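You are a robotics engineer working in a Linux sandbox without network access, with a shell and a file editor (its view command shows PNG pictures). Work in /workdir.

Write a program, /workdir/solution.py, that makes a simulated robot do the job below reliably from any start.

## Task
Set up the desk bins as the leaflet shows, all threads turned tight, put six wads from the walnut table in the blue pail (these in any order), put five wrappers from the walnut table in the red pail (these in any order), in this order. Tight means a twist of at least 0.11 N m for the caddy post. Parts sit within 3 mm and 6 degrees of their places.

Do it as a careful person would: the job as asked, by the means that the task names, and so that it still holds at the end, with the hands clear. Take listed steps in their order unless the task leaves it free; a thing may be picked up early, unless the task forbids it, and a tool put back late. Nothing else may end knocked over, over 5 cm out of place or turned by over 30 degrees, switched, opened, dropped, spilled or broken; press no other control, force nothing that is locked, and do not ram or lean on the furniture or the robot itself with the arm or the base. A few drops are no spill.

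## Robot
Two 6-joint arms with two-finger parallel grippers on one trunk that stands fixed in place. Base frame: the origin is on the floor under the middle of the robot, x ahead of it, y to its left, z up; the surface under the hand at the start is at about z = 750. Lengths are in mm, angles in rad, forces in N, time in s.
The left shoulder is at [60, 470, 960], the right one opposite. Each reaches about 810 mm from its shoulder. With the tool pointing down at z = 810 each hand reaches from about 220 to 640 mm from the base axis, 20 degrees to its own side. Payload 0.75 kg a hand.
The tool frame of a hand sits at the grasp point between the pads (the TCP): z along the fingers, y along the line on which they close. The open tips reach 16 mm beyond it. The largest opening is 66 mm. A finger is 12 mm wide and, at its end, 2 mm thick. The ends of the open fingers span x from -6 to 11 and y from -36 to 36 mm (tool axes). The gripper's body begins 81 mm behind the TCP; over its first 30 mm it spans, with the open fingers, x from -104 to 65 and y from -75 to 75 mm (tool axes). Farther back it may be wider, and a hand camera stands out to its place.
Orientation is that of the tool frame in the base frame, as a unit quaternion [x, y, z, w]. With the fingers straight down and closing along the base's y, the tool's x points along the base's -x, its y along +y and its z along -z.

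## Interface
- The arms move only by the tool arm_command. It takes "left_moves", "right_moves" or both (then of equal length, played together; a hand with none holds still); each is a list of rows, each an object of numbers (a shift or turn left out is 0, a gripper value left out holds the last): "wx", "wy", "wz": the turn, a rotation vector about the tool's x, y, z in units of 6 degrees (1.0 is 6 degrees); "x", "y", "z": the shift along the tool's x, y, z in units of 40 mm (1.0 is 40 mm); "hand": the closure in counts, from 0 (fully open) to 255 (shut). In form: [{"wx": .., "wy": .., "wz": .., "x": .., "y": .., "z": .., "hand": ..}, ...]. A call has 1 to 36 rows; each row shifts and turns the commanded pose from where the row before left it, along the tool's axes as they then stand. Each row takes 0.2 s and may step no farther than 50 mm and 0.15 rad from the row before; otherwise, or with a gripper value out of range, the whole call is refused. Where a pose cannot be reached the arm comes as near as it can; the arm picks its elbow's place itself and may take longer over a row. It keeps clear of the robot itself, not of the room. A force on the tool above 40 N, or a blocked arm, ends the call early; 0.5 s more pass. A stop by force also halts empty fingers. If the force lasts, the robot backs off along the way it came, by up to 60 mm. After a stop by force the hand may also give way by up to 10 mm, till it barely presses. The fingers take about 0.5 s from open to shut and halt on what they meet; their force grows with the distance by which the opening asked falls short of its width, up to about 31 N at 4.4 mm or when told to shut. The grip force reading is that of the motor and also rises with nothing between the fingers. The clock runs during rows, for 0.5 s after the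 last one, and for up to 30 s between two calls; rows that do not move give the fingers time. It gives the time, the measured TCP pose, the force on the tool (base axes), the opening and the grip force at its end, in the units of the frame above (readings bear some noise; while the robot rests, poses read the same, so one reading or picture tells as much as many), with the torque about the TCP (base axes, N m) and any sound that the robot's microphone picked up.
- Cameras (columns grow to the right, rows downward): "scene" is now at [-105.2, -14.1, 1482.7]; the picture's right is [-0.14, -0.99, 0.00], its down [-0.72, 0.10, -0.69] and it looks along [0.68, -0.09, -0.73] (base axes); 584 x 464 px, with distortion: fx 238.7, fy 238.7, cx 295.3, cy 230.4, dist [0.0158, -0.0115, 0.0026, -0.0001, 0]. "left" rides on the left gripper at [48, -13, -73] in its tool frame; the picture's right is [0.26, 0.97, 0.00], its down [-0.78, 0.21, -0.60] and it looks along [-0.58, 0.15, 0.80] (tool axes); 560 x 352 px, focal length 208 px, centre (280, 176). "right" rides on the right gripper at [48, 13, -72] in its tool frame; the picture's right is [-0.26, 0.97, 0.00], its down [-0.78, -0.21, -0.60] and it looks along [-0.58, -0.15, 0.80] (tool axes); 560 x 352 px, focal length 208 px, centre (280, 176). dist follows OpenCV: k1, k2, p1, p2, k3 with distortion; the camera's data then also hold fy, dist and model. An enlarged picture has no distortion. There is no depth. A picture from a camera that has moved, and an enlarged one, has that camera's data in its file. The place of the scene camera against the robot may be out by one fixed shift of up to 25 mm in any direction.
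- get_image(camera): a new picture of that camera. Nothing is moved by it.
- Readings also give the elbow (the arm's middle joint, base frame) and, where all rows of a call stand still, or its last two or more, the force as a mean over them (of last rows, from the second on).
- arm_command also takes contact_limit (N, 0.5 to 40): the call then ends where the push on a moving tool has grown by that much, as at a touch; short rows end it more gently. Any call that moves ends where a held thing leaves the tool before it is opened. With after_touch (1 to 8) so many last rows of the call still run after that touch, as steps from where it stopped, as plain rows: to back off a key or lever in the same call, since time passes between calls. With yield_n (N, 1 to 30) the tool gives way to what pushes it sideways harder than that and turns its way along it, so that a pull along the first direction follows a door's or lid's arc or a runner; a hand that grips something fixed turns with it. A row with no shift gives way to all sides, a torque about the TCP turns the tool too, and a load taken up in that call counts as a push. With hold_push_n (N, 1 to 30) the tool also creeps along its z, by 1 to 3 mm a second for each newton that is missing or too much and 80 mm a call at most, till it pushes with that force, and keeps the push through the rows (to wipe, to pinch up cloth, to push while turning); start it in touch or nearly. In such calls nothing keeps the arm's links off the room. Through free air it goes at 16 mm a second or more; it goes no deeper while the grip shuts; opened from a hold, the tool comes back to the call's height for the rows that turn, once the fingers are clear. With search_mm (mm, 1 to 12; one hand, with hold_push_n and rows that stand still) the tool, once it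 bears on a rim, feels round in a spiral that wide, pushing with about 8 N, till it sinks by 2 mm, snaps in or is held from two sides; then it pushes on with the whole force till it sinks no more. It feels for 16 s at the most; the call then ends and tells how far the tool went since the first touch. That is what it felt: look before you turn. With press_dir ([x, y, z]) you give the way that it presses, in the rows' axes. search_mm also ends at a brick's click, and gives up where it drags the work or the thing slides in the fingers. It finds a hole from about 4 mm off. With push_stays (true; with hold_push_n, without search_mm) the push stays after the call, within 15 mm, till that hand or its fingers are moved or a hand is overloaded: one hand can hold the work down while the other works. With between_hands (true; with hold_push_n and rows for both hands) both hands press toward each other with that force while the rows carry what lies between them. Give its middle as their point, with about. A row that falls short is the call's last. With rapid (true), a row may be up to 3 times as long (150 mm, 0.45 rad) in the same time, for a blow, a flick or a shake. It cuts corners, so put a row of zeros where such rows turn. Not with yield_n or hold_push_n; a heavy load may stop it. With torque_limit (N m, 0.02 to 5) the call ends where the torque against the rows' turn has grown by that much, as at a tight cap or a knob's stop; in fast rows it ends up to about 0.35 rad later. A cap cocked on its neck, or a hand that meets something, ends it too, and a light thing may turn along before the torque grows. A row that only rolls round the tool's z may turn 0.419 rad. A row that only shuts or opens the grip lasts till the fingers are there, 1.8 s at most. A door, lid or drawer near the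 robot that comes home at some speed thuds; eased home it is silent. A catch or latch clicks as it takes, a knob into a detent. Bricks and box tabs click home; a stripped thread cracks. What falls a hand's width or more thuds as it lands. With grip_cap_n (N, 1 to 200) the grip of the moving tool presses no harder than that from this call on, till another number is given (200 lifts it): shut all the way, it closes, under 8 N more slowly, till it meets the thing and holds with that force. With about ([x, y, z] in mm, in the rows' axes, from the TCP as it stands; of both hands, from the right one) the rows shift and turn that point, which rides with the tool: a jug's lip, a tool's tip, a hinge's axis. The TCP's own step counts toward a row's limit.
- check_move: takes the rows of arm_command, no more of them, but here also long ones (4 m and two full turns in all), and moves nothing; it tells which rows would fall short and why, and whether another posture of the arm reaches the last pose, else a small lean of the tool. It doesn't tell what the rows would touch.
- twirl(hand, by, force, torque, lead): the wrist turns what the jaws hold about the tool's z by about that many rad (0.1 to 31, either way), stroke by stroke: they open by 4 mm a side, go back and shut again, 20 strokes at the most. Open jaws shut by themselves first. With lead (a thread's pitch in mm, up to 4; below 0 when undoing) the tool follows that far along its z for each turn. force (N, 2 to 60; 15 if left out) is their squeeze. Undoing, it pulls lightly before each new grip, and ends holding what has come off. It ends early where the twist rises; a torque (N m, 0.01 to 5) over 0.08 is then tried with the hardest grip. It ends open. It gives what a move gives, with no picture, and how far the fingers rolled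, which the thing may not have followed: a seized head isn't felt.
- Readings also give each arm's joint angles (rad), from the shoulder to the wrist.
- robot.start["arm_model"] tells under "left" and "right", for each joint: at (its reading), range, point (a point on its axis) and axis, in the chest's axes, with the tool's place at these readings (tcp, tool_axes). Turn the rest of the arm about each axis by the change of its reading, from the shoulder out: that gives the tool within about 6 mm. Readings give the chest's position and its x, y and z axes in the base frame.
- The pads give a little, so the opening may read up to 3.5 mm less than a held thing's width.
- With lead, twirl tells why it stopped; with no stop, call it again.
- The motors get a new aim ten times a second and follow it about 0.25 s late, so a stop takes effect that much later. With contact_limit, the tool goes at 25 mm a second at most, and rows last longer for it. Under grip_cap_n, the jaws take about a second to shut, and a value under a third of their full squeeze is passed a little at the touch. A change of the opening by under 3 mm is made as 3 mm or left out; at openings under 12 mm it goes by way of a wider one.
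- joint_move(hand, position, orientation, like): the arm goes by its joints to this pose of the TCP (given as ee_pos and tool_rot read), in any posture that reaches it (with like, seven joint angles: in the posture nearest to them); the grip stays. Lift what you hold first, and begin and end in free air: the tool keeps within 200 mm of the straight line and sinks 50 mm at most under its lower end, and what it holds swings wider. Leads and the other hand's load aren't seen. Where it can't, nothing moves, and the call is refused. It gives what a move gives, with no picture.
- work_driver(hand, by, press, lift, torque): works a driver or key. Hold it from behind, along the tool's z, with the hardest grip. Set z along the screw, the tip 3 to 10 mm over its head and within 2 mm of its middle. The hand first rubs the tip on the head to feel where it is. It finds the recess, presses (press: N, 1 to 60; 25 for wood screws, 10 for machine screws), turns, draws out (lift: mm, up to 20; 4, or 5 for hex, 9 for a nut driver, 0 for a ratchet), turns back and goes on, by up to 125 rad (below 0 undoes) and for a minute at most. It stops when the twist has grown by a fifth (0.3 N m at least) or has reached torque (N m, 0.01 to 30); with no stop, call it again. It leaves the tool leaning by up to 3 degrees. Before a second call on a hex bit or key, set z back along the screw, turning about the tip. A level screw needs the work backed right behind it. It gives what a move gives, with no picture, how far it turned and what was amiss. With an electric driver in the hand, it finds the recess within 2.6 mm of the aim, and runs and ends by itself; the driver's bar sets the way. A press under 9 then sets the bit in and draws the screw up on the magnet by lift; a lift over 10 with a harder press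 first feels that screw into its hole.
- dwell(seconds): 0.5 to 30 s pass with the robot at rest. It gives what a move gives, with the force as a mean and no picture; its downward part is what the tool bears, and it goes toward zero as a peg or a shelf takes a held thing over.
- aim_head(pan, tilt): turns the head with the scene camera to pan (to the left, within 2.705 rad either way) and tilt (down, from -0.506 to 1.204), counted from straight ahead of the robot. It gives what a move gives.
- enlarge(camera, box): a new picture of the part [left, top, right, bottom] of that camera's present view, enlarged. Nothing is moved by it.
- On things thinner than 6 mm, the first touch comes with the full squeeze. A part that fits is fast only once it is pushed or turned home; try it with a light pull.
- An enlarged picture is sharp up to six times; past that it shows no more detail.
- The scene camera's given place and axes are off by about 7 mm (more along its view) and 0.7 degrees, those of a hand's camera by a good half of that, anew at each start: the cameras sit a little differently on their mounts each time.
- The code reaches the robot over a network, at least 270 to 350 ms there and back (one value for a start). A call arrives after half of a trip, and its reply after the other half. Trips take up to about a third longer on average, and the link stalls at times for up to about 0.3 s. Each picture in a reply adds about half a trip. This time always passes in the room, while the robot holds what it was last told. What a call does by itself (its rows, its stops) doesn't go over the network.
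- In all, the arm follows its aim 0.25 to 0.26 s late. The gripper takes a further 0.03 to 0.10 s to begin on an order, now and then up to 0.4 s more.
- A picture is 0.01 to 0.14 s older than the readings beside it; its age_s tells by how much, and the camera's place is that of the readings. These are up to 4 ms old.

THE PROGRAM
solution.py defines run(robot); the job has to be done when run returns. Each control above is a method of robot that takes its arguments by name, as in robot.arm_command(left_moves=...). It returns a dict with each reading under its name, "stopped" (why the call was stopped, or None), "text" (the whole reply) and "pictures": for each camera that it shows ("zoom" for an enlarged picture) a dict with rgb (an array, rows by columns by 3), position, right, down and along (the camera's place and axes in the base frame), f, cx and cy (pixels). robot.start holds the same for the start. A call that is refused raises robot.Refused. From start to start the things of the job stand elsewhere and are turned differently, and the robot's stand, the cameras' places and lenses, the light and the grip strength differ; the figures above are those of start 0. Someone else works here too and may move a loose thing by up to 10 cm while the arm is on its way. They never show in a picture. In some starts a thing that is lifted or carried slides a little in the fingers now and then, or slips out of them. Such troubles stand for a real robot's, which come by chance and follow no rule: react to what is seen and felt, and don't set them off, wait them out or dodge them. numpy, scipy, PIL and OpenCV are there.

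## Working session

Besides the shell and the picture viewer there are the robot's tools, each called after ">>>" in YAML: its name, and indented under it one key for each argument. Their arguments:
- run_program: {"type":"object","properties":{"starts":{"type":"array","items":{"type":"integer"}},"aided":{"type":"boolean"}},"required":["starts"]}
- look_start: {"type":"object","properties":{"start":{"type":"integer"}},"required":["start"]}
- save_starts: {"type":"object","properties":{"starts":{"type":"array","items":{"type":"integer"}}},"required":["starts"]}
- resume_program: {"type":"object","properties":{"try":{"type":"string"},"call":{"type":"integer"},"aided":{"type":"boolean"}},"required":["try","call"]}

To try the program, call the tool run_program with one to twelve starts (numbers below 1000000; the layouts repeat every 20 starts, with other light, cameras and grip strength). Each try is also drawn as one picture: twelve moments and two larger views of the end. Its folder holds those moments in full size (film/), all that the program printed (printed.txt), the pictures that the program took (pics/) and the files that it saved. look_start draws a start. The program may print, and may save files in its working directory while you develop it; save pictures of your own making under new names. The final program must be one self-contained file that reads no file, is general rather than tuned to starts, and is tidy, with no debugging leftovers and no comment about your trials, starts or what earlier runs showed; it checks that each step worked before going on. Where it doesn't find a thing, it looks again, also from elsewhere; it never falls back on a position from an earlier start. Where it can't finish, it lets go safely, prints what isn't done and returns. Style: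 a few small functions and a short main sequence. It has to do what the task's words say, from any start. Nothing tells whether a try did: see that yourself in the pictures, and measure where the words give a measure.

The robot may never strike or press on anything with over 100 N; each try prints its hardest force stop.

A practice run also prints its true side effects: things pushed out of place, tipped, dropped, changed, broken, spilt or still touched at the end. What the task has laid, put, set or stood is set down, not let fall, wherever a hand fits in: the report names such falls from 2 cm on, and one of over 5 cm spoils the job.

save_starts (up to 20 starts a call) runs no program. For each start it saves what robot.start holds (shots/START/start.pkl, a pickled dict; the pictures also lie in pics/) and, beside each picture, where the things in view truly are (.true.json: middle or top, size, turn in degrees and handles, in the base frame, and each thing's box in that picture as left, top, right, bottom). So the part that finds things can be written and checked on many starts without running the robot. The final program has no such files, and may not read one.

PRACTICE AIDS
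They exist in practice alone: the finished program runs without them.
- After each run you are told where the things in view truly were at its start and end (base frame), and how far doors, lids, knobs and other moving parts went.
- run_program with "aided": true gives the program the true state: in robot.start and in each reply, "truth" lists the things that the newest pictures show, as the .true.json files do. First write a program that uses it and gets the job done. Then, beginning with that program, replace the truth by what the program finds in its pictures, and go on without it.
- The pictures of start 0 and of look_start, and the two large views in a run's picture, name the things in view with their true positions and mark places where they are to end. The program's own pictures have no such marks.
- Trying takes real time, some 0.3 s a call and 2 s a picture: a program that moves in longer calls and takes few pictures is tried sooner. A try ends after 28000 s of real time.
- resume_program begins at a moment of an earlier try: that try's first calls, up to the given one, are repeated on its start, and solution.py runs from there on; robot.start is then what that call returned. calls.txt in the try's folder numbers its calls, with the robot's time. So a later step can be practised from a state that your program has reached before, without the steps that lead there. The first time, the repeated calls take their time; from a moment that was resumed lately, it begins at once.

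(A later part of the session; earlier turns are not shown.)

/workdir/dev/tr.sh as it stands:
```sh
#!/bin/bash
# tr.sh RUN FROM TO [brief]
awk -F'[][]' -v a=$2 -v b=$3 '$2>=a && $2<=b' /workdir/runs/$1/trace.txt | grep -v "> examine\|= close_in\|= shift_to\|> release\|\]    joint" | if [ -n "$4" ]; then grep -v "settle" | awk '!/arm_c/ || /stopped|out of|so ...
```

>>> run_program:
  starts: [195,197,204,205,206,207,208,209,210,211,212,213]

```text
start 195: the program ran to its end; ended at 1721 s after 984 calls; force stops 0; side effects: none; picture: runs/097_start195/film.png
truly, at the start (base frame, mm): bin caddy middle [541.0, 157.0, 765.0], turned -91.0 degrees; blue pail middle [634.0, 401.0, 810.0], turned 177.0 degrees; blue sign middle [433.0, -292.0, 779.0], turned -95.0 degrees; red pail middle [647.0, -118.0, 810.0], turned -102.0 degrees; red sign middle [399.0, -288.0, 779.0], turned -95.0 degrees; caddy post middle [468.0, -295.0, 834.0], turned 85.0 degrees; carrying knob middle [421.0, 554.0, 767.0], turned -155.0 degrees; yellow pail ring middle [680.0, 618.0, 758.0], turned 145.0 degrees; green pail ring middle [614.0, -314.0, 758.0], turned -69.0 degrees; wad middle [349.0, 364.0, 763.0], turned 144.0 degrees; wad middle [485.0, 469.0, 761.0], turned 6.0 degrees; wad middle [405.0, 88.0, 763.0], turned -40.0 degrees; wad middle [280.0, -22.0, 762.0], turned 23.0 degrees; wad middle [423.0, 252.0, 763.0], turned 94.0 degrees; wad middle [672.0, 170.0, 762.0], turned -73.0 degrees; wrapper middle [512.0, -44.0, 760.0], turned 173.0 degrees
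truly, at the end (base frame, mm): bin caddy middle [348.0, 4.0, 765.0], turned -92.0 degrees; blue pail middle [366.0, 83.0, 818.0], turned -89.0 degrees; blue sign middle [290.0, 85.0, 779.0], turned -92.0 degrees; red pail middle [359.0, -75.0, 818.0], turned -89.0 degrees; red sign middle [284.0, -73.0, 779.0], turned -92.0 degrees; caddy post middle [362.0, 4.0, 842.0], turned -125.0 degrees; carrying knob middle [362.0, 4.0, 923.0], turned -127.0 degrees; yellow pail ring middle [366.0, 83.0, 874.0], turned 22.0 degrees; green pail ring middle [359.0, -75.0, 874.0], turned -7.0 degrees; blue pail top [366.0, 83.0, 762.0], turned -89.0 degrees; wad middle [332.0, 76.0, 785.0], turned 120.0 degrees; wad middle [387.0, 58.0, 778.0], turned 31.0 degrees; wad middle [373.0, 118.0, 779.0], turned 162.0 degrees; wad middle [390.0, 90.0, 788.0], turned 9.0 degrees; wad middle [363.0, 74.0, 799.0], turned -31.0 degrees; wrapper middle [344.0, -83.0, 772.0], turned 122.0 degrees
[90] trouble fetch_caddy 1 : the wrapper has slipped out of the fingers
[114] trouble fetch_caddy 1 : the wrapper has slipped out of the fingers
[984] DONE

start 197: the program ran to its end; ended at 1644 s after 913 calls; force stops 0; side effects: litter wad5 was dropped, not set down; picture: runs/097_start197/film.png
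truly, at the start (base frame, mm): bin caddy middle [499.0, 137.0, 765.0], turned -75.0 degrees; blue pail middle [595.0, 381.0, 810.0], turned -86.0 degrees; blue sign middle [477.0, -308.0, 779.0], turned -101.0 degrees; red pail middle [595.0, -105.0, 810.0], turned -90.0 degrees; red sign middle [442.0, -302.0, 779.0], turned -101.0 degrees; caddy post middle [511.0, -315.0, 834.0], turned 79.0 degrees; carrying knob middle [439.0, 533.0, 767.0], turned 95.0 degrees; yellow pail ring middle [553.0, 656.0, 758.0], turned 162.0 degrees; green pail ring middle [620.0, -258.0, 758.0], turned -91.0 degrees; wad middle [478.0, -402.0, 763.0], turned -172.0 degrees; wad middle [422.0, -160.0, 762.0], turned 4.0 degrees; wad middle [376.0, -280.0, 763.0], turned 178.0 degrees; wad middle [558.0, 518.0, 762.0], turned 61.0 degrees; wad middle [360.0, 429.0, 763.0], turned -124.0 degrees; wrapper middle [442.0, 411.0, 760.0], turned -102.0 degrees; wrapper middle [299.0, 102.0, 760.0], turned -12.0 degrees
truly, at the end (base frame, mm): bin caddy middle [353.0, 9.0, 765.0], turned -91.0 degrees; blue pail middle [370.0, 89.0, 818.0], turned -89.0 degrees; blue sign middle [293.0, 89.0, 779.0], turned -91.0 degrees; red pail middle [367.0, -70.0, 818.0], turned -90.0 degrees; red sign middle [291.0, -71.0, 779.0], turned -91.0 degrees; caddy post middle [367.0, 9.0, 842.0], turned -151.0 degrees; carrying knob middle [367.0, 9.0, 923.0], turned 3.0 degrees; yellow pail ring middle [370.0, 89.0, 874.0], turned 37.0 degrees; green pail ring middle [367.0, -70.0, 874.0], turned -30.0 degrees; wad middle [347.0, 64.0, 781.0], turned -46.0 degrees; blue pail top [370.0, 89.0, 762.0], turned -89.0 degrees; wad middle [362.0, 87.0, 775.0], turned 138.0 degrees; wad middle [376.0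, 122.0, 776.0], turned 3.0 degrees; wad middle [388.0, 62.0, 777.0], turned 43.0 degrees; wad middle [399.0, 97.0, 781.0], turned -97.0 degrees; wad middle [457.0, -19.0, 763.0], turned -173.0 degrees
[377] trouble mount red pail . : the fingers missed the red pail
[694] trouble bin_piece wad blue pail : the wad has slipped out of the fingers
[913] DONE

start 204: the program ran to its end; ended at 1639 s after 912 calls; force stops 0; side effects: none; picture: runs/097_start204/film.png
truly, at the start (base frame, mm): bin caddy middle [576.0, -62.0, 765.0], turned 78.0 degrees; blue pail middle [616.0, 179.0, 810.0], turned -95.0 degrees; blue sign middle [469.0, -429.0, 779.0], turned -90.0 degrees; red pail middle [603.0, -310.0, 810.0], turned -94.0 degrees; red sign middle [434.0, -429.0, 779.0], turned -90.0 degrees; caddy post middle [504.0, -429.0, 834.0], turned 90.0 degrees; carrying knob middle [520.0, 459.0, 767.0], turned 32.0 degrees; yellow pail ring middle [763.0, 373.0, 758.0], turned -18.0 degrees; green pail ring middle [718.0, -512.0, 758.0], turned 29.0 degrees; wad middle [495.0, 191.0, 762.0], turned -63.0 degrees; wad middle [411.0, -18.0, 761.0], turned 5.0 degrees; wad middle [346.0, -344.0, 762.0], turned -51.0 degrees; wad middle [265.0, -23.0, 763.0], turned -37.0 degrees; wad middle [388.0, 165.0, 763.0], turned -158.0 degrees; wad middle [466.0, -323.0, 763.0], turned 141.0 degrees; wrapper middle [393.0, -113.0, 760.0], turned 159.0 degrees
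truly, at the end (base frame, mm): bin caddy middle [338.0, -10.0, 765.0], turned -91.0 degrees; blue pail middle [352.0, 68.0, 818.0], turned -87.0 degrees; blue sign middle [278.0, 70.0, 779.0], turned -91.0 degrees; red pail middle [352.0, -89.0, 818.0], turned -91.0 degrees; red sign middle [277.0, -89.0, 779.0], turned -91.0 degrees; caddy post middle [352.0, -10.0, 842.0], turned 75.0 degrees; carrying knob middle [352.0, -10.0, 923.0], turned -59.0 degrees; yellow pail ring middle [352.0, 68.0, 874.0], turned -46.0 degrees; green pail ring middle [352.0, -89.0, 874.0], turned 118.0 degrees; blue pail top [352.0, 68.0, 762.0], turned -87.0 degrees; wad middle [345.0, 75.0, 798.0], turned -138.0 degrees; wad middle [357.0, 99.0, 777.0], turned 6.0 degrees; wad middle [321.0, 84.0, 779.0], turned 68.0 degrees; wad middle [383.0, 57.0, 779.0], turned 78.0 degrees; wad middle [380.0, 89.0, 801.0], turned 138.0 degrees; red pail top [352.0, -89.0, 762.0], turned -91.0 degrees
[912] DONE

start 205: the program ran to its end; ended at 1029 s after 676 calls; force stops 1, the hardest at 47 N; side effects: none; picture: runs/097_start205/film.png
truly, at the start (base frame, mm): bin caddy middle [514.0, 153.0, 765.0], turned -85.0 degrees; blue pail middle [628.0, 412.0, 810.0], turned -114.0 degrees; blue sign middle [377.0, -298.0, 779.0], turned -112.0 degrees; red pail middle [602.0, -98.0, 810.0], turned -178.0 degrees; red sign middle [345.0, -285.0, 779.0], turned -112.0 degrees; caddy post middle [410.0, -311.0, 834.0], turned 68.0 degrees; carrying knob middle [511.0, 457.0, 767.0], turned -2.0 degrees; yellow pail ring middle [669.0, 640.0, 758.0], turned 74.0 degrees; green pail ring middle [730.0, -356.0, 758.0], turned 54.0 degrees; wad middle [424.0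, 503.0, 761.0], turned 179.0 degrees; wad middle [683.0, 131.0, 763.0], turned -179.0 degrees; wad middle [301.0, -116.0, 763.0], turned -57.0 degrees; wad middle [409.0, -102.0, 762.0], turned -87.0 degrees; wad middle [374.0, 84.0, 763.0], turned -53.0 degrees; wad middle [280.0, 174.0, 762.0], turned 161.0 degrees; wrapper middle [727.0, -219.0, 760.0], turned 16.0 degrees
truly, at the end (base frame, mm): bin caddy middle [345.0, 0.0, 765.0], turned -92.0 degrees; blue pail middle [359.0, 80.0, 818.0], turned -89.0 degrees; blue sign middle [327.0, -413.0, 779.0], turned -163.0 degrees; red pail middle [354.0, -81.0, 818.0], turned -91.0 degrees; red sign middle [277.0, -389.0, 777.0], turned -166.0 degrees; caddy post middle [359.0, -1.0, 842.0], turned 114.0 degrees; carrying knob middle [359.0, -1.0, 923.0], turned -93.0 degrees; yellow pail ring middle [359.0, 80.0, 874.0], turned -17.0 degrees; green pail ring middle [354.0, -81.0, 874.0], turned 51.0 degrees; wad middle [285.0, 312.0, 762.0], turned 163.0 degrees; blue pail top [359.0, 80.0, 762.0], turned -89.0 degrees; wad middle [327.0, 419.0, 763.0], turned 78.0 degrees; wad middle [387.0, 400.0, 763.0], turned 84.0 degrees; wad middle [265.0, 229.0, 762.0], turned 93.0 degrees; wad middle [424.0, 503.0, 761.0], turned 179.0 degrees; wrapper middle [405.0, -279.0, 758.0], turned -118.0 degrees
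[147] trouble fetch_caddy 1 : the wrapper has slipped out of the fingers
[205] trouble fetch_caddy 1 : the right arm was stopped: stopped in row 13 (right hand): the force on the tool passed its limit at 47 N (the readings are from after the stop); the commanded pose is now the measured one
[301] trouble screw_post : the post is not to be seen
[630] trouble mount red sign . : there is no way to take the red sign
[634] trouble mount red sign . : there is no way to take the red sign
[638] trouble mount red sign . : there is no way to take the red sign
[642] trouble mount red sign . : there is no way to take the red sign
[647] trouble mount red sign . : there is no way to take the red sign
[651] trouble mount red sign . : there is no way to take the red sign
[656] trouble mount red sign . : there is no way to take the red sign
[660] trouble mount red sign . : there is no way to take the red sign
[664] trouble mount red sign . : there is no way to take the red sign
[668] trouble mount red sign . : there is no way to take the red sign
[672] trouble mount red sign . : there is no way to take the red sign
[676] trouble mount red sign . : there is no way to take the red sign
[676] FAILED attempt Trouble(Trouble('there is no way to take the red sign'))

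start 206: the program ran to its end; ended at 1388 s after 792 calls; force stops 0; side effects: none; picture: runs/097_start206/film.png
truly, at the start (base frame, mm): bin caddy middle [537.0, -57.0, 765.0], turned -89.0 degrees; blue pail middle [599.0, 182.0, 810.0], turned -94.0 degrees; blue sign middle [424.0, -507.0, 779.0], turned -109.0 degrees; red pail middle [665.0, -346.0, 810.0], turned -93.0 degrees; red sign middle [391.0, -496.0, 779.0], turned -109.0 degrees; caddy post middle [457.0, -518.0, 834.0], turned 71.0 degrees; carrying knob middle [568.0, 295.0, 767.0], turned 88.0 degrees; yellow pail ring middle [615.0, 452.0, 758.0], turned 149.0 degrees; green pail ring middle [673.0, -549.0, 758.0], turned -168.0 degrees; wad middle [673.0, -131.0, 762.0], turned 105.0 degrees; wad middle [409.0, -277.0, 762.0], turned -145.0 degrees; wad middle [305.0, -287.0, 763.0], turned 164.0 degrees; wad middle [346.0, 339.0, 763.0], turned -81.0 degrees; wad middle [272.0, 10.0, 761.0], turned 76.0 degrees; wad middle [320.0, -168.0, 763.0], turned 167.0 degrees; wrapper middle [361.0, 130.0, 760.0], turned -18.0 degrees
truly, at the end (base frame, mm): bin caddy middle [349.0, -8.0, 765.0], turned -93.0 degrees; blue pail middle [366.0, 73.0, 818.0], turned -91.0 degrees; blue sign middle [291.0, 76.0, 779.0], turned -93.0 degrees; red pail middle [358.0, -88.0, 818.0], turned -91.0 degrees; red sign middle [285.0, -84.0, 779.0], turned -93.0 degrees; caddy post middle [363.0, -9.0, 842.0], turned 173.0 degrees; carrying knob middle [363.0, -9.0, 923.0], turned 55.0 degrees; yellow pail ring middle [366.0, 73.0, 874.0], turned 58.0 degrees; green pail ring middle [358.0, -88.0, 874.0], turned -73.0 degrees; wad middle [374.0, 78.0, 774.0], turned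 32.0 degrees; blue pail top [366.0, 73.0, 762.0], turned -91.0 degrees; wad middle [375.0, 62.0, 794.0], turned 176.0 degrees; wad middle [363.0, 39.0, 776.0], turned -174.0 degrees; wad middle [372.0, 105.0, 794.0], turned -27.0 degrees; wad middle [356.0, 85.0, 809.0], turned -6.0 degrees; wrapper middle [366.0, -113.0, 783.0], turned 20.0 degrees
[792] DONE

start 207: the program ran to its end; ended at 1594 s after 932 calls; force stops 0; side effects: none; picture: runs/097_start207/film.png
truly, at the start (base frame, mm): bin caddy middle [610.0, -118.0, 765.0], turned -90.0 degrees; blue pail middle [613.0, 124.0, 810.0], turned -83.0 degrees; blue sign middle [416.0, -510.0, 779.0], turned -65.0 degrees; red pail middle [559.0, -351.0, 810.0], turned 179.0 degrees; red sign middle [384.0, -525.0, 779.0], turned -65.0 degrees; caddy post middle [448.0, -496.0, 834.0], turned 115.0 degrees; carrying knob middle [292.0, -17.0, 767.0], turned 162.0 degrees; yellow pail ring middle [744.0, 297.0, 758.0], turned 163.0 degrees; green pail ring middle [685.0, -541.0, 758.0], turned 146.0 degrees; wad middle [371.0, 25.0, 763.0], turned 140.0 degrees; wad middle [422.0, 138.0, 763.0], turned -146.0 degrees; wad middle [310.0, -293.0, 763.0], turned 75.0 degrees; wad middle [392.0, 293.0, 762.0], turned -84.0 degrees; wad middle [489.0, 64.0, 761.0], turned -12.0 degrees; wad middle [439.0, -302.0, 762.0], turned -151.0 degrees; wrapper middle [459.0, -159.0, 760.0], turned -77.0 degrees
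truly, at the end (base frame, mm): bin caddy middle [343.0, 2.0, 765.0], turned -89.0 degrees; blue pail middle [354.0, 84.0, 818.0], turned -90.0 degrees; blue sign middle [280.0, 82.0, 779.0], turned -89.0 degrees; red pail middle [357.0, -77.0, 818.0], turned -89.0 degrees; red sign middle [284.0, -78.0, 779.0], turned -89.0 degrees; caddy post middle [357.0, 2.0, 842.0], turned -50.0 degrees; carrying knob middle [357.0, 2.0, 923.0], turned -123.0 degrees; yellow pail ring middle [354.0, 84.0, 874.0], turned 167.0 degrees; green pail ring middle [357.0, -77.0, 874.0], turned -122.0 degrees; wad middle [322.0, 89.0, 778.0], turned -96.0 degrees; blue pail top [354.0, 84.0, 762.0], turned -90.0 degrees; wad middle [358.0, 52.0, 778.0], turned 170.0 degrees; wad middle [355.0, 83.0, 773.0], turned -33.0 degrees; wad middle [389.0, 85.0, 782.0], turned -86.0 degrees; wad middle [352.0, 80.0, 796.0], turned -177.0 degrees; wad middle [364.0, 112.0, 778.0], turned 165.0 degrees
[932] DONE

start 208: the program ran to its end; ended at 1609 s after 881 calls; force stops 0; side effects: none; picture: runs/097_start208/film.png
truly, at the start (base frame, mm): bin caddy middle [543.0, 66.0, 765.0], turned -92.0 degrees; blue pail middle [627.0, 370.0, 810.0], turned -75.0 degrees; blue sign middle [508.0, -359.0, 779.0], turned -100.0 degrees; red pail middle [672.0, -171.0, 810.0], turned -88.0 degrees; red sign middle [473.0, -353.0, 779.0], turned -100.0 degrees; caddy post middle [542.0, -365.0, 834.0], turned 80.0 degrees; carrying knob middle [519.0, 256.0, 767.0], turned 97.0 degrees; yellow pail ring middle [689.0, 575.0, 758.0], turned -68.0 degrees; green pail ring middle [709.0, -332.0, 758.0], turned -171.0 degrees; wad middle [349.0, -28.0, 763.0], turned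 -51.0 degrees; wad middle [314.0, -171.0, 762.0], turned 49.0 degrees; wad middle [385.0, 81.0, 762.0], turned -55.0 degrees; wad middle [440.0, 399.0, 761.0], turned -155.0 degrees; wad middle [677.0, 164.0, 763.0], turned -98.0 degrees; wad middle [451.0, -194.0, 763.0], turned -12.0 degrees; wrapper middle [415.0, 254.0, 760.0], turned -86.0 degrees
truly, at the end (base frame, mm): bin caddy middle [341.0, 1.0, 765.0], turned -90.0 degrees; blue pail middle [356.0, 80.0, 818.0], turned -90.0 degrees; blue sign middle [280.0, 81.0, 779.0], turned -89.0 degrees; red pail middle [355.0, -79.0, 818.0], turned -90.0 degrees; red sign middle [281.0, -78.0, 779.0], turned -90.0 degrees; caddy post middle [355.0, 1.0, 842.0], turned 35.0 degrees; carrying knob middle [355.0, 1.0, 923.0], turned 37.0 degrees; yellow pail ring middle [356.0, 80.0, 874.0], turned -157.0 degrees; green pail ring middle [355.0, -79.0, 874.0], turned -175.0 degrees; wad middle [351.0, 81.0, 774.0], turned -31.0 degrees; blue pail top [356.0, 80.0, 762.0], turned -90.0 degrees; wad middle [369.0, 106.0, 779.0], turned -42.0 degrees; wad middle [385.0, 63.0, 779.0], turned 72.0 degrees; wad middle [372.0, 80.0, 798.0], turned 71.0 degrees; wad middle [332.0, 106.0, 786.0], turned -140.0 degrees; wrapper middle [327.0, -97.0, 792.0], turned -55.0 degrees
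[127] trouble fetch_caddy 1 : the wrapper has slipped out of the fingers
[165] trouble fetch_caddy 1 : the fingers missed the wrapper
[881] DONE

start 209: the program ran to its end; ended at 1392 s after 836 calls; force stops 0; side effects: none; picture: runs/097_start209/film.png
truly, at the start (base frame, mm): bin caddy middle [536.0, -60.0, 765.0], turned -90.0 degrees; blue pail middle [635.0, 189.0, 810.0], turned -104.0 degrees; blue sign middle [433.0, -468.0, 779.0], turned -95.0 degrees; red pail middle [517.0, -298.0, 810.0], turned -180.0 degrees; red sign middle [398.0, -465.0, 779.0], turned -95.0 degrees; caddy post middle [468.0, -471.0, 834.0], turned 85.0 degrees; carrying knob middle [425.0, 330.0, 767.0], turned -28.0 degrees; yellow pail ring middle [674.0, 392.0, 758.0], turned 171.0 degrees; green pail ring middle [719.0, -498.0, 758.0], turned -17.0 degrees; wad middle [419.0, -94.0, 763.0], turned -126.0 degrees; wad middle [299.0, 84.0, 761.0], turned 179.0 degrees; wad middle [252.0, -340.0, 763.0], turned 121.0 degrees; wad middle [481.0, -569.0, 762.0], turned -80.0 degrees; wad middle [316.0, -4.0, 762.0], turned -74.0 degrees; wad middle [412.0, 20.0, 763.0], turned -158.0 degrees; wrapper middle [384.0, -199.0, 760.0], turned 1.0 degrees
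truly, at the end (base frame, mm): bin caddy middle [346.0, 6.0, 765.0], turned -92.0 degrees; blue pail middle [365.0, 86.0, 818.0], turned -91.0 degrees; blue sign middle [288.0, 88.0, 779.0], turned -92.0 degrees; red pail middle [356.0, -75.0, 818.0], turned -93.0 degrees; red sign middle [283.0, -72.0, 779.0], turned -92.0 degrees; caddy post middle [360.0, 5.0, 842.0], turned -126.0 degrees; carrying knob middle [360.0, 5.0, 923.0], turned -119.0 degrees; yellow pail ring middle [365.0, 86.0, 874.0], turned 111.0 degrees; green pail ring middle [356.0, -75.0, 874.0], turned 72.0 degrees; wad middle [342.0, 113.0, 778.0], turned -138.0 degrees; blue pail top [365.0, 86.0, 762.0], turned -91.0 degrees; wad middle [354.0, 91.0, 798.0], turned -79.0 degrees; wad middle [360.0, 82.0, 775.0], turned -72.0 degrees; wad middle [388.0, 60.0, 781.0], turned -140.0 degrees; wad middle [388.0, 98.0, 779.0], turned -102.0 degrees; wad middle [398.0, 85.0, 804.0], turned 98.0 degrees
[836] DONE

start 210: the program ran to its end; ended at 1618 s after 916 calls; force stops 0; side effects: none; picture: runs/097_start210/film.png
truly, at the start (base frame, mm): bin caddy middle [569.0, -34.0, 765.0], turned -84.0 degrees; blue pail middle [620.0, 235.0, 810.0], turned 38.0 degrees; blue sign middle [350.0, -390.0, 779.0], turned -75.0 degrees; red pail middle [602.0, -286.0, 810.0], turned -87.0 degrees; red sign middle [316.0, -399.0, 779.0], turned -75.0 degrees; caddy post middle [384.0, -381.0, 834.0], turned 105.0 degrees; carrying knob middle [294.0, 415.0, 767.0], turned -42.0 degrees; yellow pail ring middle [690.0, 446.0, 758.0], turned 16.0 degrees; green pail ring middle [593.0, -465.0, 758.0], turned -36.0 degrees; wad middle [484.0, 176.0, 762.0], turned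 36.0 degrees; wad middle [354.0, -129.0, 763.0], turned 28.0 degrees; wad middle [440.0, -117.0, 763.0], turned -72.0 degrees; wad middle [374.0, 73.0, 763.0], turned 152.0 degrees; wad middle [293.0, 68.0, 762.0], turned -62.0 degrees; wad middle [327.0, 335.0, 761.0], turned 158.0 degrees; wrapper middle [469.0, -275.0, 760.0], turned 2.0 degrees
truly, at the end (base frame, mm): bin caddy middle [330.0, -9.0, 765.0], turned -93.0 degrees; blue pail middle [350.0, 72.0, 818.0], turned -92.0 degrees; blue sign middle [274.0, 75.0, 779.0], turned -94.0 degrees; red pail middle [338.0, -89.0, 818.0], turned -93.0 degrees; red sign middle [265.0, -84.0, 779.0], turned -93.0 degrees; caddy post middle [344.0, -10.0, 842.0], turned 161.0 degrees; carrying knob middle [344.0, -10.0, 923.0], turned -16.0 degrees; yellow pail ring middle [350.0, 72.0, 874.0], turned -74.0 degrees; green pail ring middle [338.0, -89.0, 874.0], turned 50.0 degrees; wad middle [338.0, 41.0, 779.0], turned -26.0 degrees; blue pail top [350.0, 72.0, 762.0], turned -92.0 degrees; wad middle [365.0, 102.0, 782.0], turned -25.0 degrees; wad middle [316.0, 73.0, 778.0], turned -99.0 degrees; wad middle [324.0, 57.0, 806.0], turned -151.0 degrees; wad middle [346.0, 75.0, 795.0], turned 38.0 degrees; wad middle [354.0, 71.0, 773.0], turned 62.0 degrees
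[697] trouble bin_piece wad blue pail : the wad did not come up
[916] DONE

start 211: the program ran to its end; ended at 1621 s after 906 calls; force stops 2, the hardest at 40 N; side effects: none; picture: runs/097_start211/film.png
truly, at the start (base frame, mm): bin caddy middle [597.0, -102.0, 765.0], turned -102.0 degrees; blue pail middle [662.0, 147.0, 810.0], turned -92.0 degrees; blue sign middle [492.0, -552.0, 779.0], turned -91.0 degrees; red pail middle [748.0, -345.0, 810.0], turned 3.0 degrees; red sign middle [457.0, -551.0, 779.0], turned -91.0 degrees; caddy post middle [527.0, -553.0, 834.0], turned 89.0 degrees; carrying knob middle [491.0, 274.0, 767.0], turned 58.0 degrees; yellow pail ring middle [736.0, 311.0, 758.0], turned 7.0 degrees; green pail ring middle [720.0, -522.0, 758.0], turned 152.0 degrees; wad middle [487.0, -441.0, 763.0], turned -136.0 degrees; wad middle [458.0, -199.0, 762.0], turned -91.0 degrees; wad middle [481.0, 124.0, 761.0], turned -79.0 degrees; wad middle [278.0, -391.0, 763.0], turned -36.0 degrees; wad middle [423.0, -305.0, 762.0], turned -68.0 degrees; wad middle [324.0, 41.0, 763.0], turned 61.0 degrees; wrapper middle [385.0, -423.0, 760.0], turned 162.0 degrees
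truly, at the end (base frame, mm): bin caddy middle [346.0, 4.0, 765.0], turned -93.0 degrees; blue pail middle [364.0, 82.0, 818.0], turned -92.0 degrees; blue sign middle [289.0, 88.0, 779.0], turned -93.0 degrees; red pail middle [354.0, -79.0, 818.0], turned -95.0 degrees; red sign middle [280.0, -72.0, 779.0], turned -93.0 degrees; caddy post middle [359.0, 3.0, 842.0], turned 100.0 degrees; carrying knob middle [359.0, 3.0, 923.0], turned 24.0 degrees; yellow pail ring middle [364.0, 82.0, 874.0], turned 3.0 degrees; green pail ring middle [354.0, -79.0, 874.0], turned -125.0 degrees; wad middle [361.0, 66.0, 775.0], turned -41.0 degrees; blue pail top [364.0, 82.0, 762.0], turned -92.0 degrees; wad middle [354.0, 116.0, 783.0], turned -55.0 degrees; wad middle [388.0, 60.0, 796.0], turned 96.0 degrees; wad middle [398.0, 84.0, 777.0], turned 107.0 degrees; wad middle [364.0, 87.0, 791.0], turned 43.0 degrees; wad middle [383.0, 110.0, 800.0], turned 165.0 degrees
[177] trouble fetch_caddy 1 : the wrapper has slipped out of the fingers
[799] trouble bin_piece wrapper red pail : the wrapper did not come up
[906] DONE

start 212: the program ran to its end; ended at 1899 s after 1112 calls; force stops 0; side effects: none; picture: runs/097_start212/film.png
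truly, at the start (base frame, mm): bin caddy middle [548.0, 138.0, 765.0], turned -86.0 degrees; blue pail middle [610.0, 421.0, 810.0], turned -93.0 degrees; blue sign middle [444.0, -240.0, 779.0], turned -83.0 degrees; red pail middle [618.0, -115.0, 810.0], turned -78.0 degrees; red sign middle [409.0, -244.0, 779.0], turned -83.0 degrees; caddy post middle [479.0, -236.0, 834.0], turned 97.0 degrees; carrying knob middle [284.0, 470.0, 767.0], turned -160.0 degrees; yellow pail ring middle [764.0, 590.0, 758.0], turned 92.0 degrees; green pail ring middle [593.0, -308.0, 758.0], turned -9.0 degrees; wad middle [401.0, 279.0, 761.0], turned -126.0 degrees; wad middle [300.0, -237.0, 762.0], turned -152.0 degrees; wad middle [414.0, 0.0, 763.0], turned -40.0 degrees; wad middle [396.0, 196.0, 763.0], turned -177.0 degrees; wad middle [669.0, 131.0, 763.0], turned -102.0 degrees; wad middle [335.0, 253.0, 762.0], turned 96.0 degrees; wrapper middle [339.0, -165.0, 760.0], turned -6.0 degrees
truly, at the end (base frame, mm): bin caddy middle [358.0, 5.0, 765.0], turned -95.0 degrees; blue pail middle [379.0, 83.0, 818.0], turned -95.0 degrees; blue sign middle [304.0, 91.0, 779.0], turned -95.0 degrees; red pail middle [366.0, -76.0, 818.0], turned -98.0 degrees; red sign middle [290.0, -69.0, 779.0], turned -95.0 degrees; caddy post middle [372.0, 4.0, 842.0], turned 137.0 degrees; carrying knob middle [372.0, 4.0, 923.0], turned -104.0 degrees; yellow pail ring middle [379.0, 83.0, 874.0], turned 59.0 degrees; green pail ring middle [366.0, -76.0, 874.0], turned 45.0 degrees; wad middle [396.0, 59.0, 778.0], turned 45.0 degrees; blue pail top [379.0, 83.0, 762.0], turned -95.0 degrees; wad middle [380.0, 95.0, 798.0], turned 107.0 degrees; wad middle [363.0, 55.0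, 777.0], turned -5.0 degrees; wad middle [377.0, 85.0, 775.0], turned -165.0 degrees; wad middle [352.0, 103.0, 778.0], turned -132.0 degrees; wad middle [408.0, 98.0, 779.0], turned 114.0 degrees
[179] trouble fetch_caddy 1 : the fingers met something on their way to the caddy
[755] trouble bin_piece wad blue pail : the fingers missed the wad
[764] trouble bin_piece wad blue pail : the wad is no longer where it was
[798] trouble bin_piece wad blue pail : the wad has slipped out of the fingers
[808] trouble bin_piece wad blue pail : the wad is no longer where it was
[879] trouble bin_piece wad blue pail : the wad is no longer where it was
[897] trouble bin_piece wad blue pail : the wad is no longer where it was
[915] trouble bin_piece wad blue pail : the wad is no longer where it was
[949] trouble bin_piece wad blue pail : the wad is no longer where it was
[967] trouble bin_piece wad blue pail : the wad is no longer where it was
[1112] DONE

start 213: the program ran to its end; ended at 1363 s after 796 calls; force stops 0; side effects: none; picture: runs/097_start213/film.png
truly, at the start (base frame, mm): bin caddy middle [532.0, -54.0, 765.0], turned -92.0 degrees; blue pail middle [544.0, 191.0, 810.0], turned -90.0 degrees; blue sign middle [408.0, -463.0, 779.0], turned -107.0 degrees; red pail middle [613.0, -331.0, 810.0], turned -99.0 degrees; red sign middle [374.0, -453.0, 779.0], turned -107.0 degrees; caddy post middle [441.0, -473.0, 834.0], turned 73.0 degrees; carrying knob middle [434.0, 273.0, 767.0], turned -155.0 degrees; yellow pail ring middle [622.0, 403.0, 758.0], turned 112.0 degrees; green pail ring middle [682.0, -524.0, 758.0], turned 27.0 degrees; wad middle [319.0, 50.0, 762.0], turned -96.0 degrees; blue pail top [544.0, 191.0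, 754.0], turned -90.0 degrees; wad middle [669.0, 135.0, 762.0], turned -44.0 degrees; wad middle [673.0, -120.0, 763.0], turned -150.0 degrees; wad middle [301.0, 278.0, 761.0], turned 54.0 degrees; wad middle [403.0, -160.0, 763.0], turned -16.0 degrees; wad middle [390.0, 16.0, 763.0], turned -7.0 degrees
truly, at the end (base frame, mm): bin caddy middle [338.0, -7.0, 765.0], turned -91.0 degrees; blue pail middle [354.0, 72.0, 818.0], turned -90.0 degrees; blue sign middle [278.0, 74.0, 779.0], turned -91.0 degrees; red pail middle [349.0, -88.0, 818.0], turned -91.0 degrees; red sign middle [275.0, -86.0, 779.0], turned -91.0 degrees; caddy post middle [352.0, -7.0, 842.0], turned 76.0 degrees; carrying knob middle [352.0, -7.0, 923.0], turned -156.0 degrees; yellow pail ring middle [354.0, 72.0, 874.0], turned 47.0 degrees; green pail ring middle [349.0, -88.0, 874.0], turned 116.0 degrees; wad middle [358.0, 71.0, 774.0], turned -113.0 degrees; blue pail top [354.0, 72.0, 762.0], turned -90.0 degrees; wad middle [327.0, 60.0, 811.0], turned -175.0 degrees; wad middle [327.0, 63.0, 782.0], turned -178.0 degrees; wad middle [325.0, 95.0, 783.0], turned 11.0 degrees; wad middle [384.0, 85.0, 790.0], turned -70.0 degrees; wad middle [354.0, 99.0, 794.0], turned 90.0 degrees
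[796] DONE
```

```bash
cd /workdir && W=200 dev/tr.sh 097_start205 120 215 | grep -v "fit post" | cut -c1-200 | head -150
```

```text
[120] arm_c l n=11 p=[ 297.5 -104. 790.5] F=[-0.9 0.9 -0.5] w=65.7 T=-0.02 t=185.2
[120] settle [-0.1 4.2 -6.5 0.8 0.5 -0. ] -> [-0.8 1.6 -4.6 0.3 0.1 -0.1] 2
[120] trim [0.03, -0.41] obs [0.08, -0.43]
[121] arm_c l n=4 {'contact_limit': 10} p=[ 304.6 -112.7 771. ] F=[-2.9 8.9 1.5] w=65.7 T=-0.03 t=187.2
[122] arm_c l n=1 p=[ 304.4 -112.5 768.2] F=[-2.3 8.5 1.1] w=65.7 T=-0.01 t=188.5
[123] arm_c l n=1 p=[ 304.5 -112.8 768. ] F=[-2.1 4.8 2. ] w=65.7 T=-0.01 t=189.5
[124] arm_c l n=1 p=[ 304.6 -113. 768. ] F=[-3.8 10.4 5.6] w=65.6 T=-0.06 t=190.6
[125] arm_c l n=1 {'grip_cap_n': 12} p=[ 304.9 -116. 767.9] F=[-3.5 7.6 3.6] w=28.4 T=-0.02 t=194.5
[125] weigh [0.03, -0.41] -> [0.84, -0.17]
[126] arm_c l n=1 p=[ 305.2 -116.8 767.8] F=[-1.1 0.3 3.8] w=28.1 T=-0.03 t=195.7
[127] arm_c l n=1 {'grip_cap_n': 20} p=[ 305.2 -116.7 767.8] F=[-0.8 3.5 4.3] w=26.9 T=-0.06 t=196.8
[128] arm_c l n=4 p=[ 304. -113.1 767.9] F=[-0.3 -1.8 -1.3] w=26.8 T=-0.02 t=198.5
[128] > set_down left <[331. 416. 750.] y-81.3 t0.0>
[129] arm_c l n=21 p=[331.7 421.4 789.1] F=[-0.1 -0.6 1. ] w=26.8 T=0.03 t=203.6
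[130] arm_c l n=2 {'contact_limit': 8} p=[331.8 423. 773.6] F=[ 0.7 -0.6 1.6] w=26.8 T=0.09 t=205.0
[130] weigh [0.84, -0.17] -> [0.26, 0.79]
[131] arm_c l n=1 p=[331.1 423.2 772.8] F=[1.4 0.1 0.4] w=26.8 T=-0.08 t=206.1
[132] arm_c l n=1 p=[329.7 424.6 773.2] F=[-0.4 -0.2 1. ] w=65.8 T=-0.01 t=207.4
[133] arm_c l n=4 p=[323. 411.5 811.5] F=[-0.5 1.3 -3.8] w=65.8 T=-0.1 t=209.0
[133] > shift_to wrapper a(28, 2) .
[133] > close_in right wrapper . <[ 0. 0. 18.5] y180.0 t0.0>
[134] arm_c l n=13 p=[ 276.5 518.3 1070.2] F=[ 0.7 -0.6 -2.3] w=65.8 T=0.01 t=212.7
[136] arm_c r n=17 p=[304.5 -7.6 837.1] F=[-2.6 -5.3 0.1] w=66.0 T=-0.01 t=218.0
[137] = examine right wrapper -> True 0.1s
[138] arm_c r n=4 p=[306.8 -10.1 794.7] F=[-0.7 0.3 2. ] w=66.0 T=-0.01 t=220.2
[138] settle [-0.6 -0.7 -0. 0.3 -0.1 0. ] -> [-0.6 -0.7 -0. 0.3 -0.1 0. ] 0
[138] trim [0.0, 0.0] obs [0.84, -0.46]
[139] arm_c r n=5 {'contact_limit': 10} p=[307.5 -9.1 766.4] F=[-3.2 -4.1 1.2] w=66.0 T=0.02 t=222.3
[140] arm_c r n=1 p=[307.6 -8.9 766.4] F=[-4.6 -6.2 5.9] w=66.0 T=0.09 t=223.3
[141] arm_c r n=1 {'grip_cap_n': 12} p=[302.5 -4.7 766.4] F=[-2.8 -2.3 2.3] w=39.4 T=0.02 t=226.6
[141] weigh [0.0, 0.0] -> [0.66, -0.07]
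[142] arm_c r n=1 p=[303.5 -5. 766.2] F=[-0.5 -1.5 6.8] w=39.4 T=0.05 t=228.2
[143] arm_c r n=1 {'grip_cap_n': 20} p=[303.3 -4.9 766.2] F=[-1.1 -0.9 7. ] w=39.0 T=0.07 t=229.3
[144] arm_c r n=4 p=[302.3 -7.5 772.9] F=[ 0.6 1.1 -2.8] w=39.0 T=0.01 t=230.9
[144] > set_down right <[ 331. -403. 750.] y125.8 t0.0>
[145] arm_c r n=14 p=[ 373. -142.8 835.8] F=[1.1 2.3 0.7] w=6.3 T=-0.03 t=233.6 stopped in row 7 (right hand): the held thing left the tool
[146] arm_c r n=1 p=[ 372.6 -143.6 836.1] F=[-0.1 -0.2 -0.4] w=23.0 T=-0.03 t=234.9
[147] arm_c r n=4 p=[ 371.6 -143.8 878.4] F=[ 0.3 0.6 -2.8] w=23.0 T=-0.02 t=236.5
[147] ! set_down the wrapper has slipped out of the fingers
[147] ! shift_to the wrapper has slipped out of the fingers
[147] ! clear_lane the wrapper has slipped out of the fingers
[147] ## trouble fetch_caddy 1 : the wrapper has slipped out of the fingers
[147] checkpoint trouble 147
[147] > recover
[148] arm_c r n=13 p=[ 282.4 -520.2 1079. ] F=[ 2.4 -1.1 0.8] w=23.0 T=-0.01 t=240.0
[153] fit caddy <[517.3 151.1 750. ] y-85.7 t0.0> d [-0. -0. 0. 0. 0. 0.] share 0.92
[154] fit blue sign <[ 380.2 -300.6 758. ] y-112.4 t0.0> d [-0.2 0.3 0. -0. 0. -0.4] share 1.00
[166] fit caddy <[517.3 151.1 750. ] y-85.7 t0.0> d [ 0. 0. -0. 0. 0. 0.] share 0.92
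[167] fit blue sign <[ 380.2 -300.6 758. ] y-112.4 t0.0> d [-0.2 0.4 0. -0. 0. -0.3] share 1.00
[175] > clear_lane
[175] > shift_to wad a(121, 2) .
[175] > close_in left wad . <[ 0. 0. 18.9] y165.0 t10.0>
[176] arm_c l n=26 p=[362.4 93.3 836.3] F=[-2.6 3.4 1.5] w=65.8 T=0.03 t=263.7
[177] = examine left wad -> True 0.1s
[178] arm_c l n=3 p=[369. 88.7 794.8] F=[-3.2 3.6 1.2] w=65.8 T=0.01 t=265.7
[178] settle [-1.2 0.4 -0.8 0.1 0.1 -0.1] -> [-1.2 0.4 -0.8 0.1 0.1 -0.1] 0
[178] trim [0.0, 0.0] obs [0.75, -0.24]
[179] arm_c l n=4 {'contact_limit': 10} p=[373.9 86.2 768.4] F=[-3.1 4. 1.5] w=65.8 T=0.02 t=267.6
[180] arm_c l n=1 p=[374.5 85.7 767.2] F=[-2.2 2.6 2.4] w=65.8 T=0.06 t=268.7
[181] arm_c l n=1 p=[374.7 85.7 766.1] F=[-4.8 5.1 5.2] w=65.7 T=-0.04 t=269.8
[182] arm_c l n=1 p=[374.8 85.4 766.1] F=[-6.9 7.7 9.2] w=65.5 T=-0.13 t=270.8
[183] arm_c l n=1 {'grip_cap_n': 12} p=[379.5 86.2 765.9] F=[-4.5 6.2 9.1] w=32.2 T=0.08 t=274.6
[183] weigh [0.0, 0.0] -> [0.31, -0.04]
[184] arm_c l n=1 p=[380. 85.1 765.8] F=[ 1.6 -1.2 0. ] w=30.4 T=0.01 t=275.7
[185] arm_c l n=1 {'grip_cap_n': 20} p=[380.1 85.1 765.7] F=[ 1.5 -1.4 4.1] w=28.9 T=0.03 t=276.9
[186] arm_c l n=4 p=[378.6 87.1 775. ] F=[ 0.9 -0.8 -3.5] w=28.9 T=-0.04 t=278.5
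[186] > set_down left <[394. 395. 750.] y-53.4 t0.0>
[187] arm_c l n=20 p=[387.6 402. 787.2] F=[ 0.2 -1.2 1.1] w=28.9 T=0.03 t=283.4
[188] arm_c l n=2 {'contact_limit': 8} p=[388. 403. 770.9] F=[1.3 0.1 1.5] w=28.8 T=0.03 t=284.8
[188] weigh [0.31, -0.04] -> [0.26, 0.26]
[189] arm_c l n=1 p=[387.4 403.4 769.9] F=[0.3 0.1 0.6] w=28.8 T=-0.01 t=285.9
[190] arm_c l n=1 p=[388.5 402.6 769.6] F=[-0.2 0.3 0.2] w=65.8 T=-0.03 t=287.1
[191] arm_c l n=4 p=[388.2 394.8 809.9] F=[-0.1 0.8 -4.1] w=65.8 T=-0.06 t=288.8
[191] > shift_to wrapper a(28, 2) .
[191] > close_in right wrapper . <[ 5. 0. 18.5] y-170.0 t0.0>
[192] arm_c l n=10 p=[ 278.5 521.4 1072.1] F=[ 0.1 -0.4 -2.6] w=65.8 T=-0.03 t=291.8
[194] arm_c r n=1 p=[ 279.5 -519.9 1076.5] F=[0.3 0.2 0.1] w=66.0 T=-0.03 t=294.0
[195] arm_c r n=16 p=[400.4 -48.4 838.4] F=[-4.3 -4.8 0.7] w=66.0 T=-0.02 t=298.1
[196] = examine right wrapper -> True 0.1s
[197] arm_c r n=4 p=[401.8 -46.3 797.3] F=[-0.2 -0.3 1.1] w=66.0 T=0.02 t=300.3
[197] settle [-0.4 0.2 1.5 0.1 0. 0.2] -> [-0.4 0.2 1.5 0.1 0. 0.2] 0
[197] trim [0.0, 0.0] obs [0.82, 0.19]
[198] arm_c r n=5 {'contact_limit': 10} p=[402.5 -45.8 768.5] F=[-0.9 -0.3 1.4] w=66.0 T=0.01 t=302.3
[199] arm_c r n=1 p=[402.7 -45.7 766.8] F=[-0.3 0.9 1.7] w=66.0 T=-0.03 t=303.4
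[200] arm_c r n=1 p=[402.8 -45.6 766.6] F=[-0.9 -1.6 7.8] w=66.0 T=0.0 t=304.4
[201] arm_c r n=1 {'grip_cap_n': 12} p=[393.4 -40. 766.4] F=[-7.4 -4. 8.9] w=36.9 T=0.02 t=308.1
[201] weigh [0.0, 0.0] -> [0.28, 0.13]
[202] arm_c r n=1 p=[394.2 -39.6 766.9] F=[1.8 2. 0.7] w=36.5 T=0.0 t=309.6
[203] arm_c r n=1 {'grip_cap_n': 20} p=[394. -39.6 766.6] F=[0.7 1.5 0.2] w=36.3 T=0.05 t=311.2
[204] arm_c r n=5 p=[391.9 -42.1 773.6] F=[ 0.8 0.2 -3.6] w=36.3 T=0.0 t=313.1
[204] > set_down right <[ 331. -403. 750.] y0.1 t0.0>
[205] arm_c r n=13 p=[ 356.9 -373. 835.7] F=[0.3 1.1 6. ] w=36.2 T=0.1 t=317.1 stopped in row 13 (right hand): the force on the tool passed its limit at 47 N (the readings are from after the stop)
[205] ! set_down the right arm was stopped: stopped in row 13 (right hand): the force on the tool passed its limit at 47 N (the readings are from after the stop)
[205] ! shift_to the right arm was stopped: stopped in row 13 (right hand): the force on the tool passed its limit at 47 N (the readings are from after the stop)
[205] ! clear_lane the right arm was stopped: stopped in row 13 (right hand): the force on the tool passed its limit at 47 N (the readings are from after the stop)
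[205] ## trouble fetch_caddy 1 : the right arm was stopped: stopped in row 13 (right hand): the force on the tool passed its limit at 47 N (the readings are from after the stop)
[205] checkpoint trouble 205
[205] > recover
[206] arm_c r n=1 p=[ 356.5 -374. 836.2] F=[2. 0.1 3. ] w=36.2 T=0.03 t=318.1
[207] arm_c r n=8 p=[ 276.7 -519.8 1076.8] F=[ 0.3 -0.2 -1.3] w=36.2 T=0.0 t=320.6
[211] fit caddy <[517.3 151.1 750. ] y-85.7 t0.0> d [ 0. -0. -0. 0. 0. 0.] share 0.93
[212] > put_aside right
```

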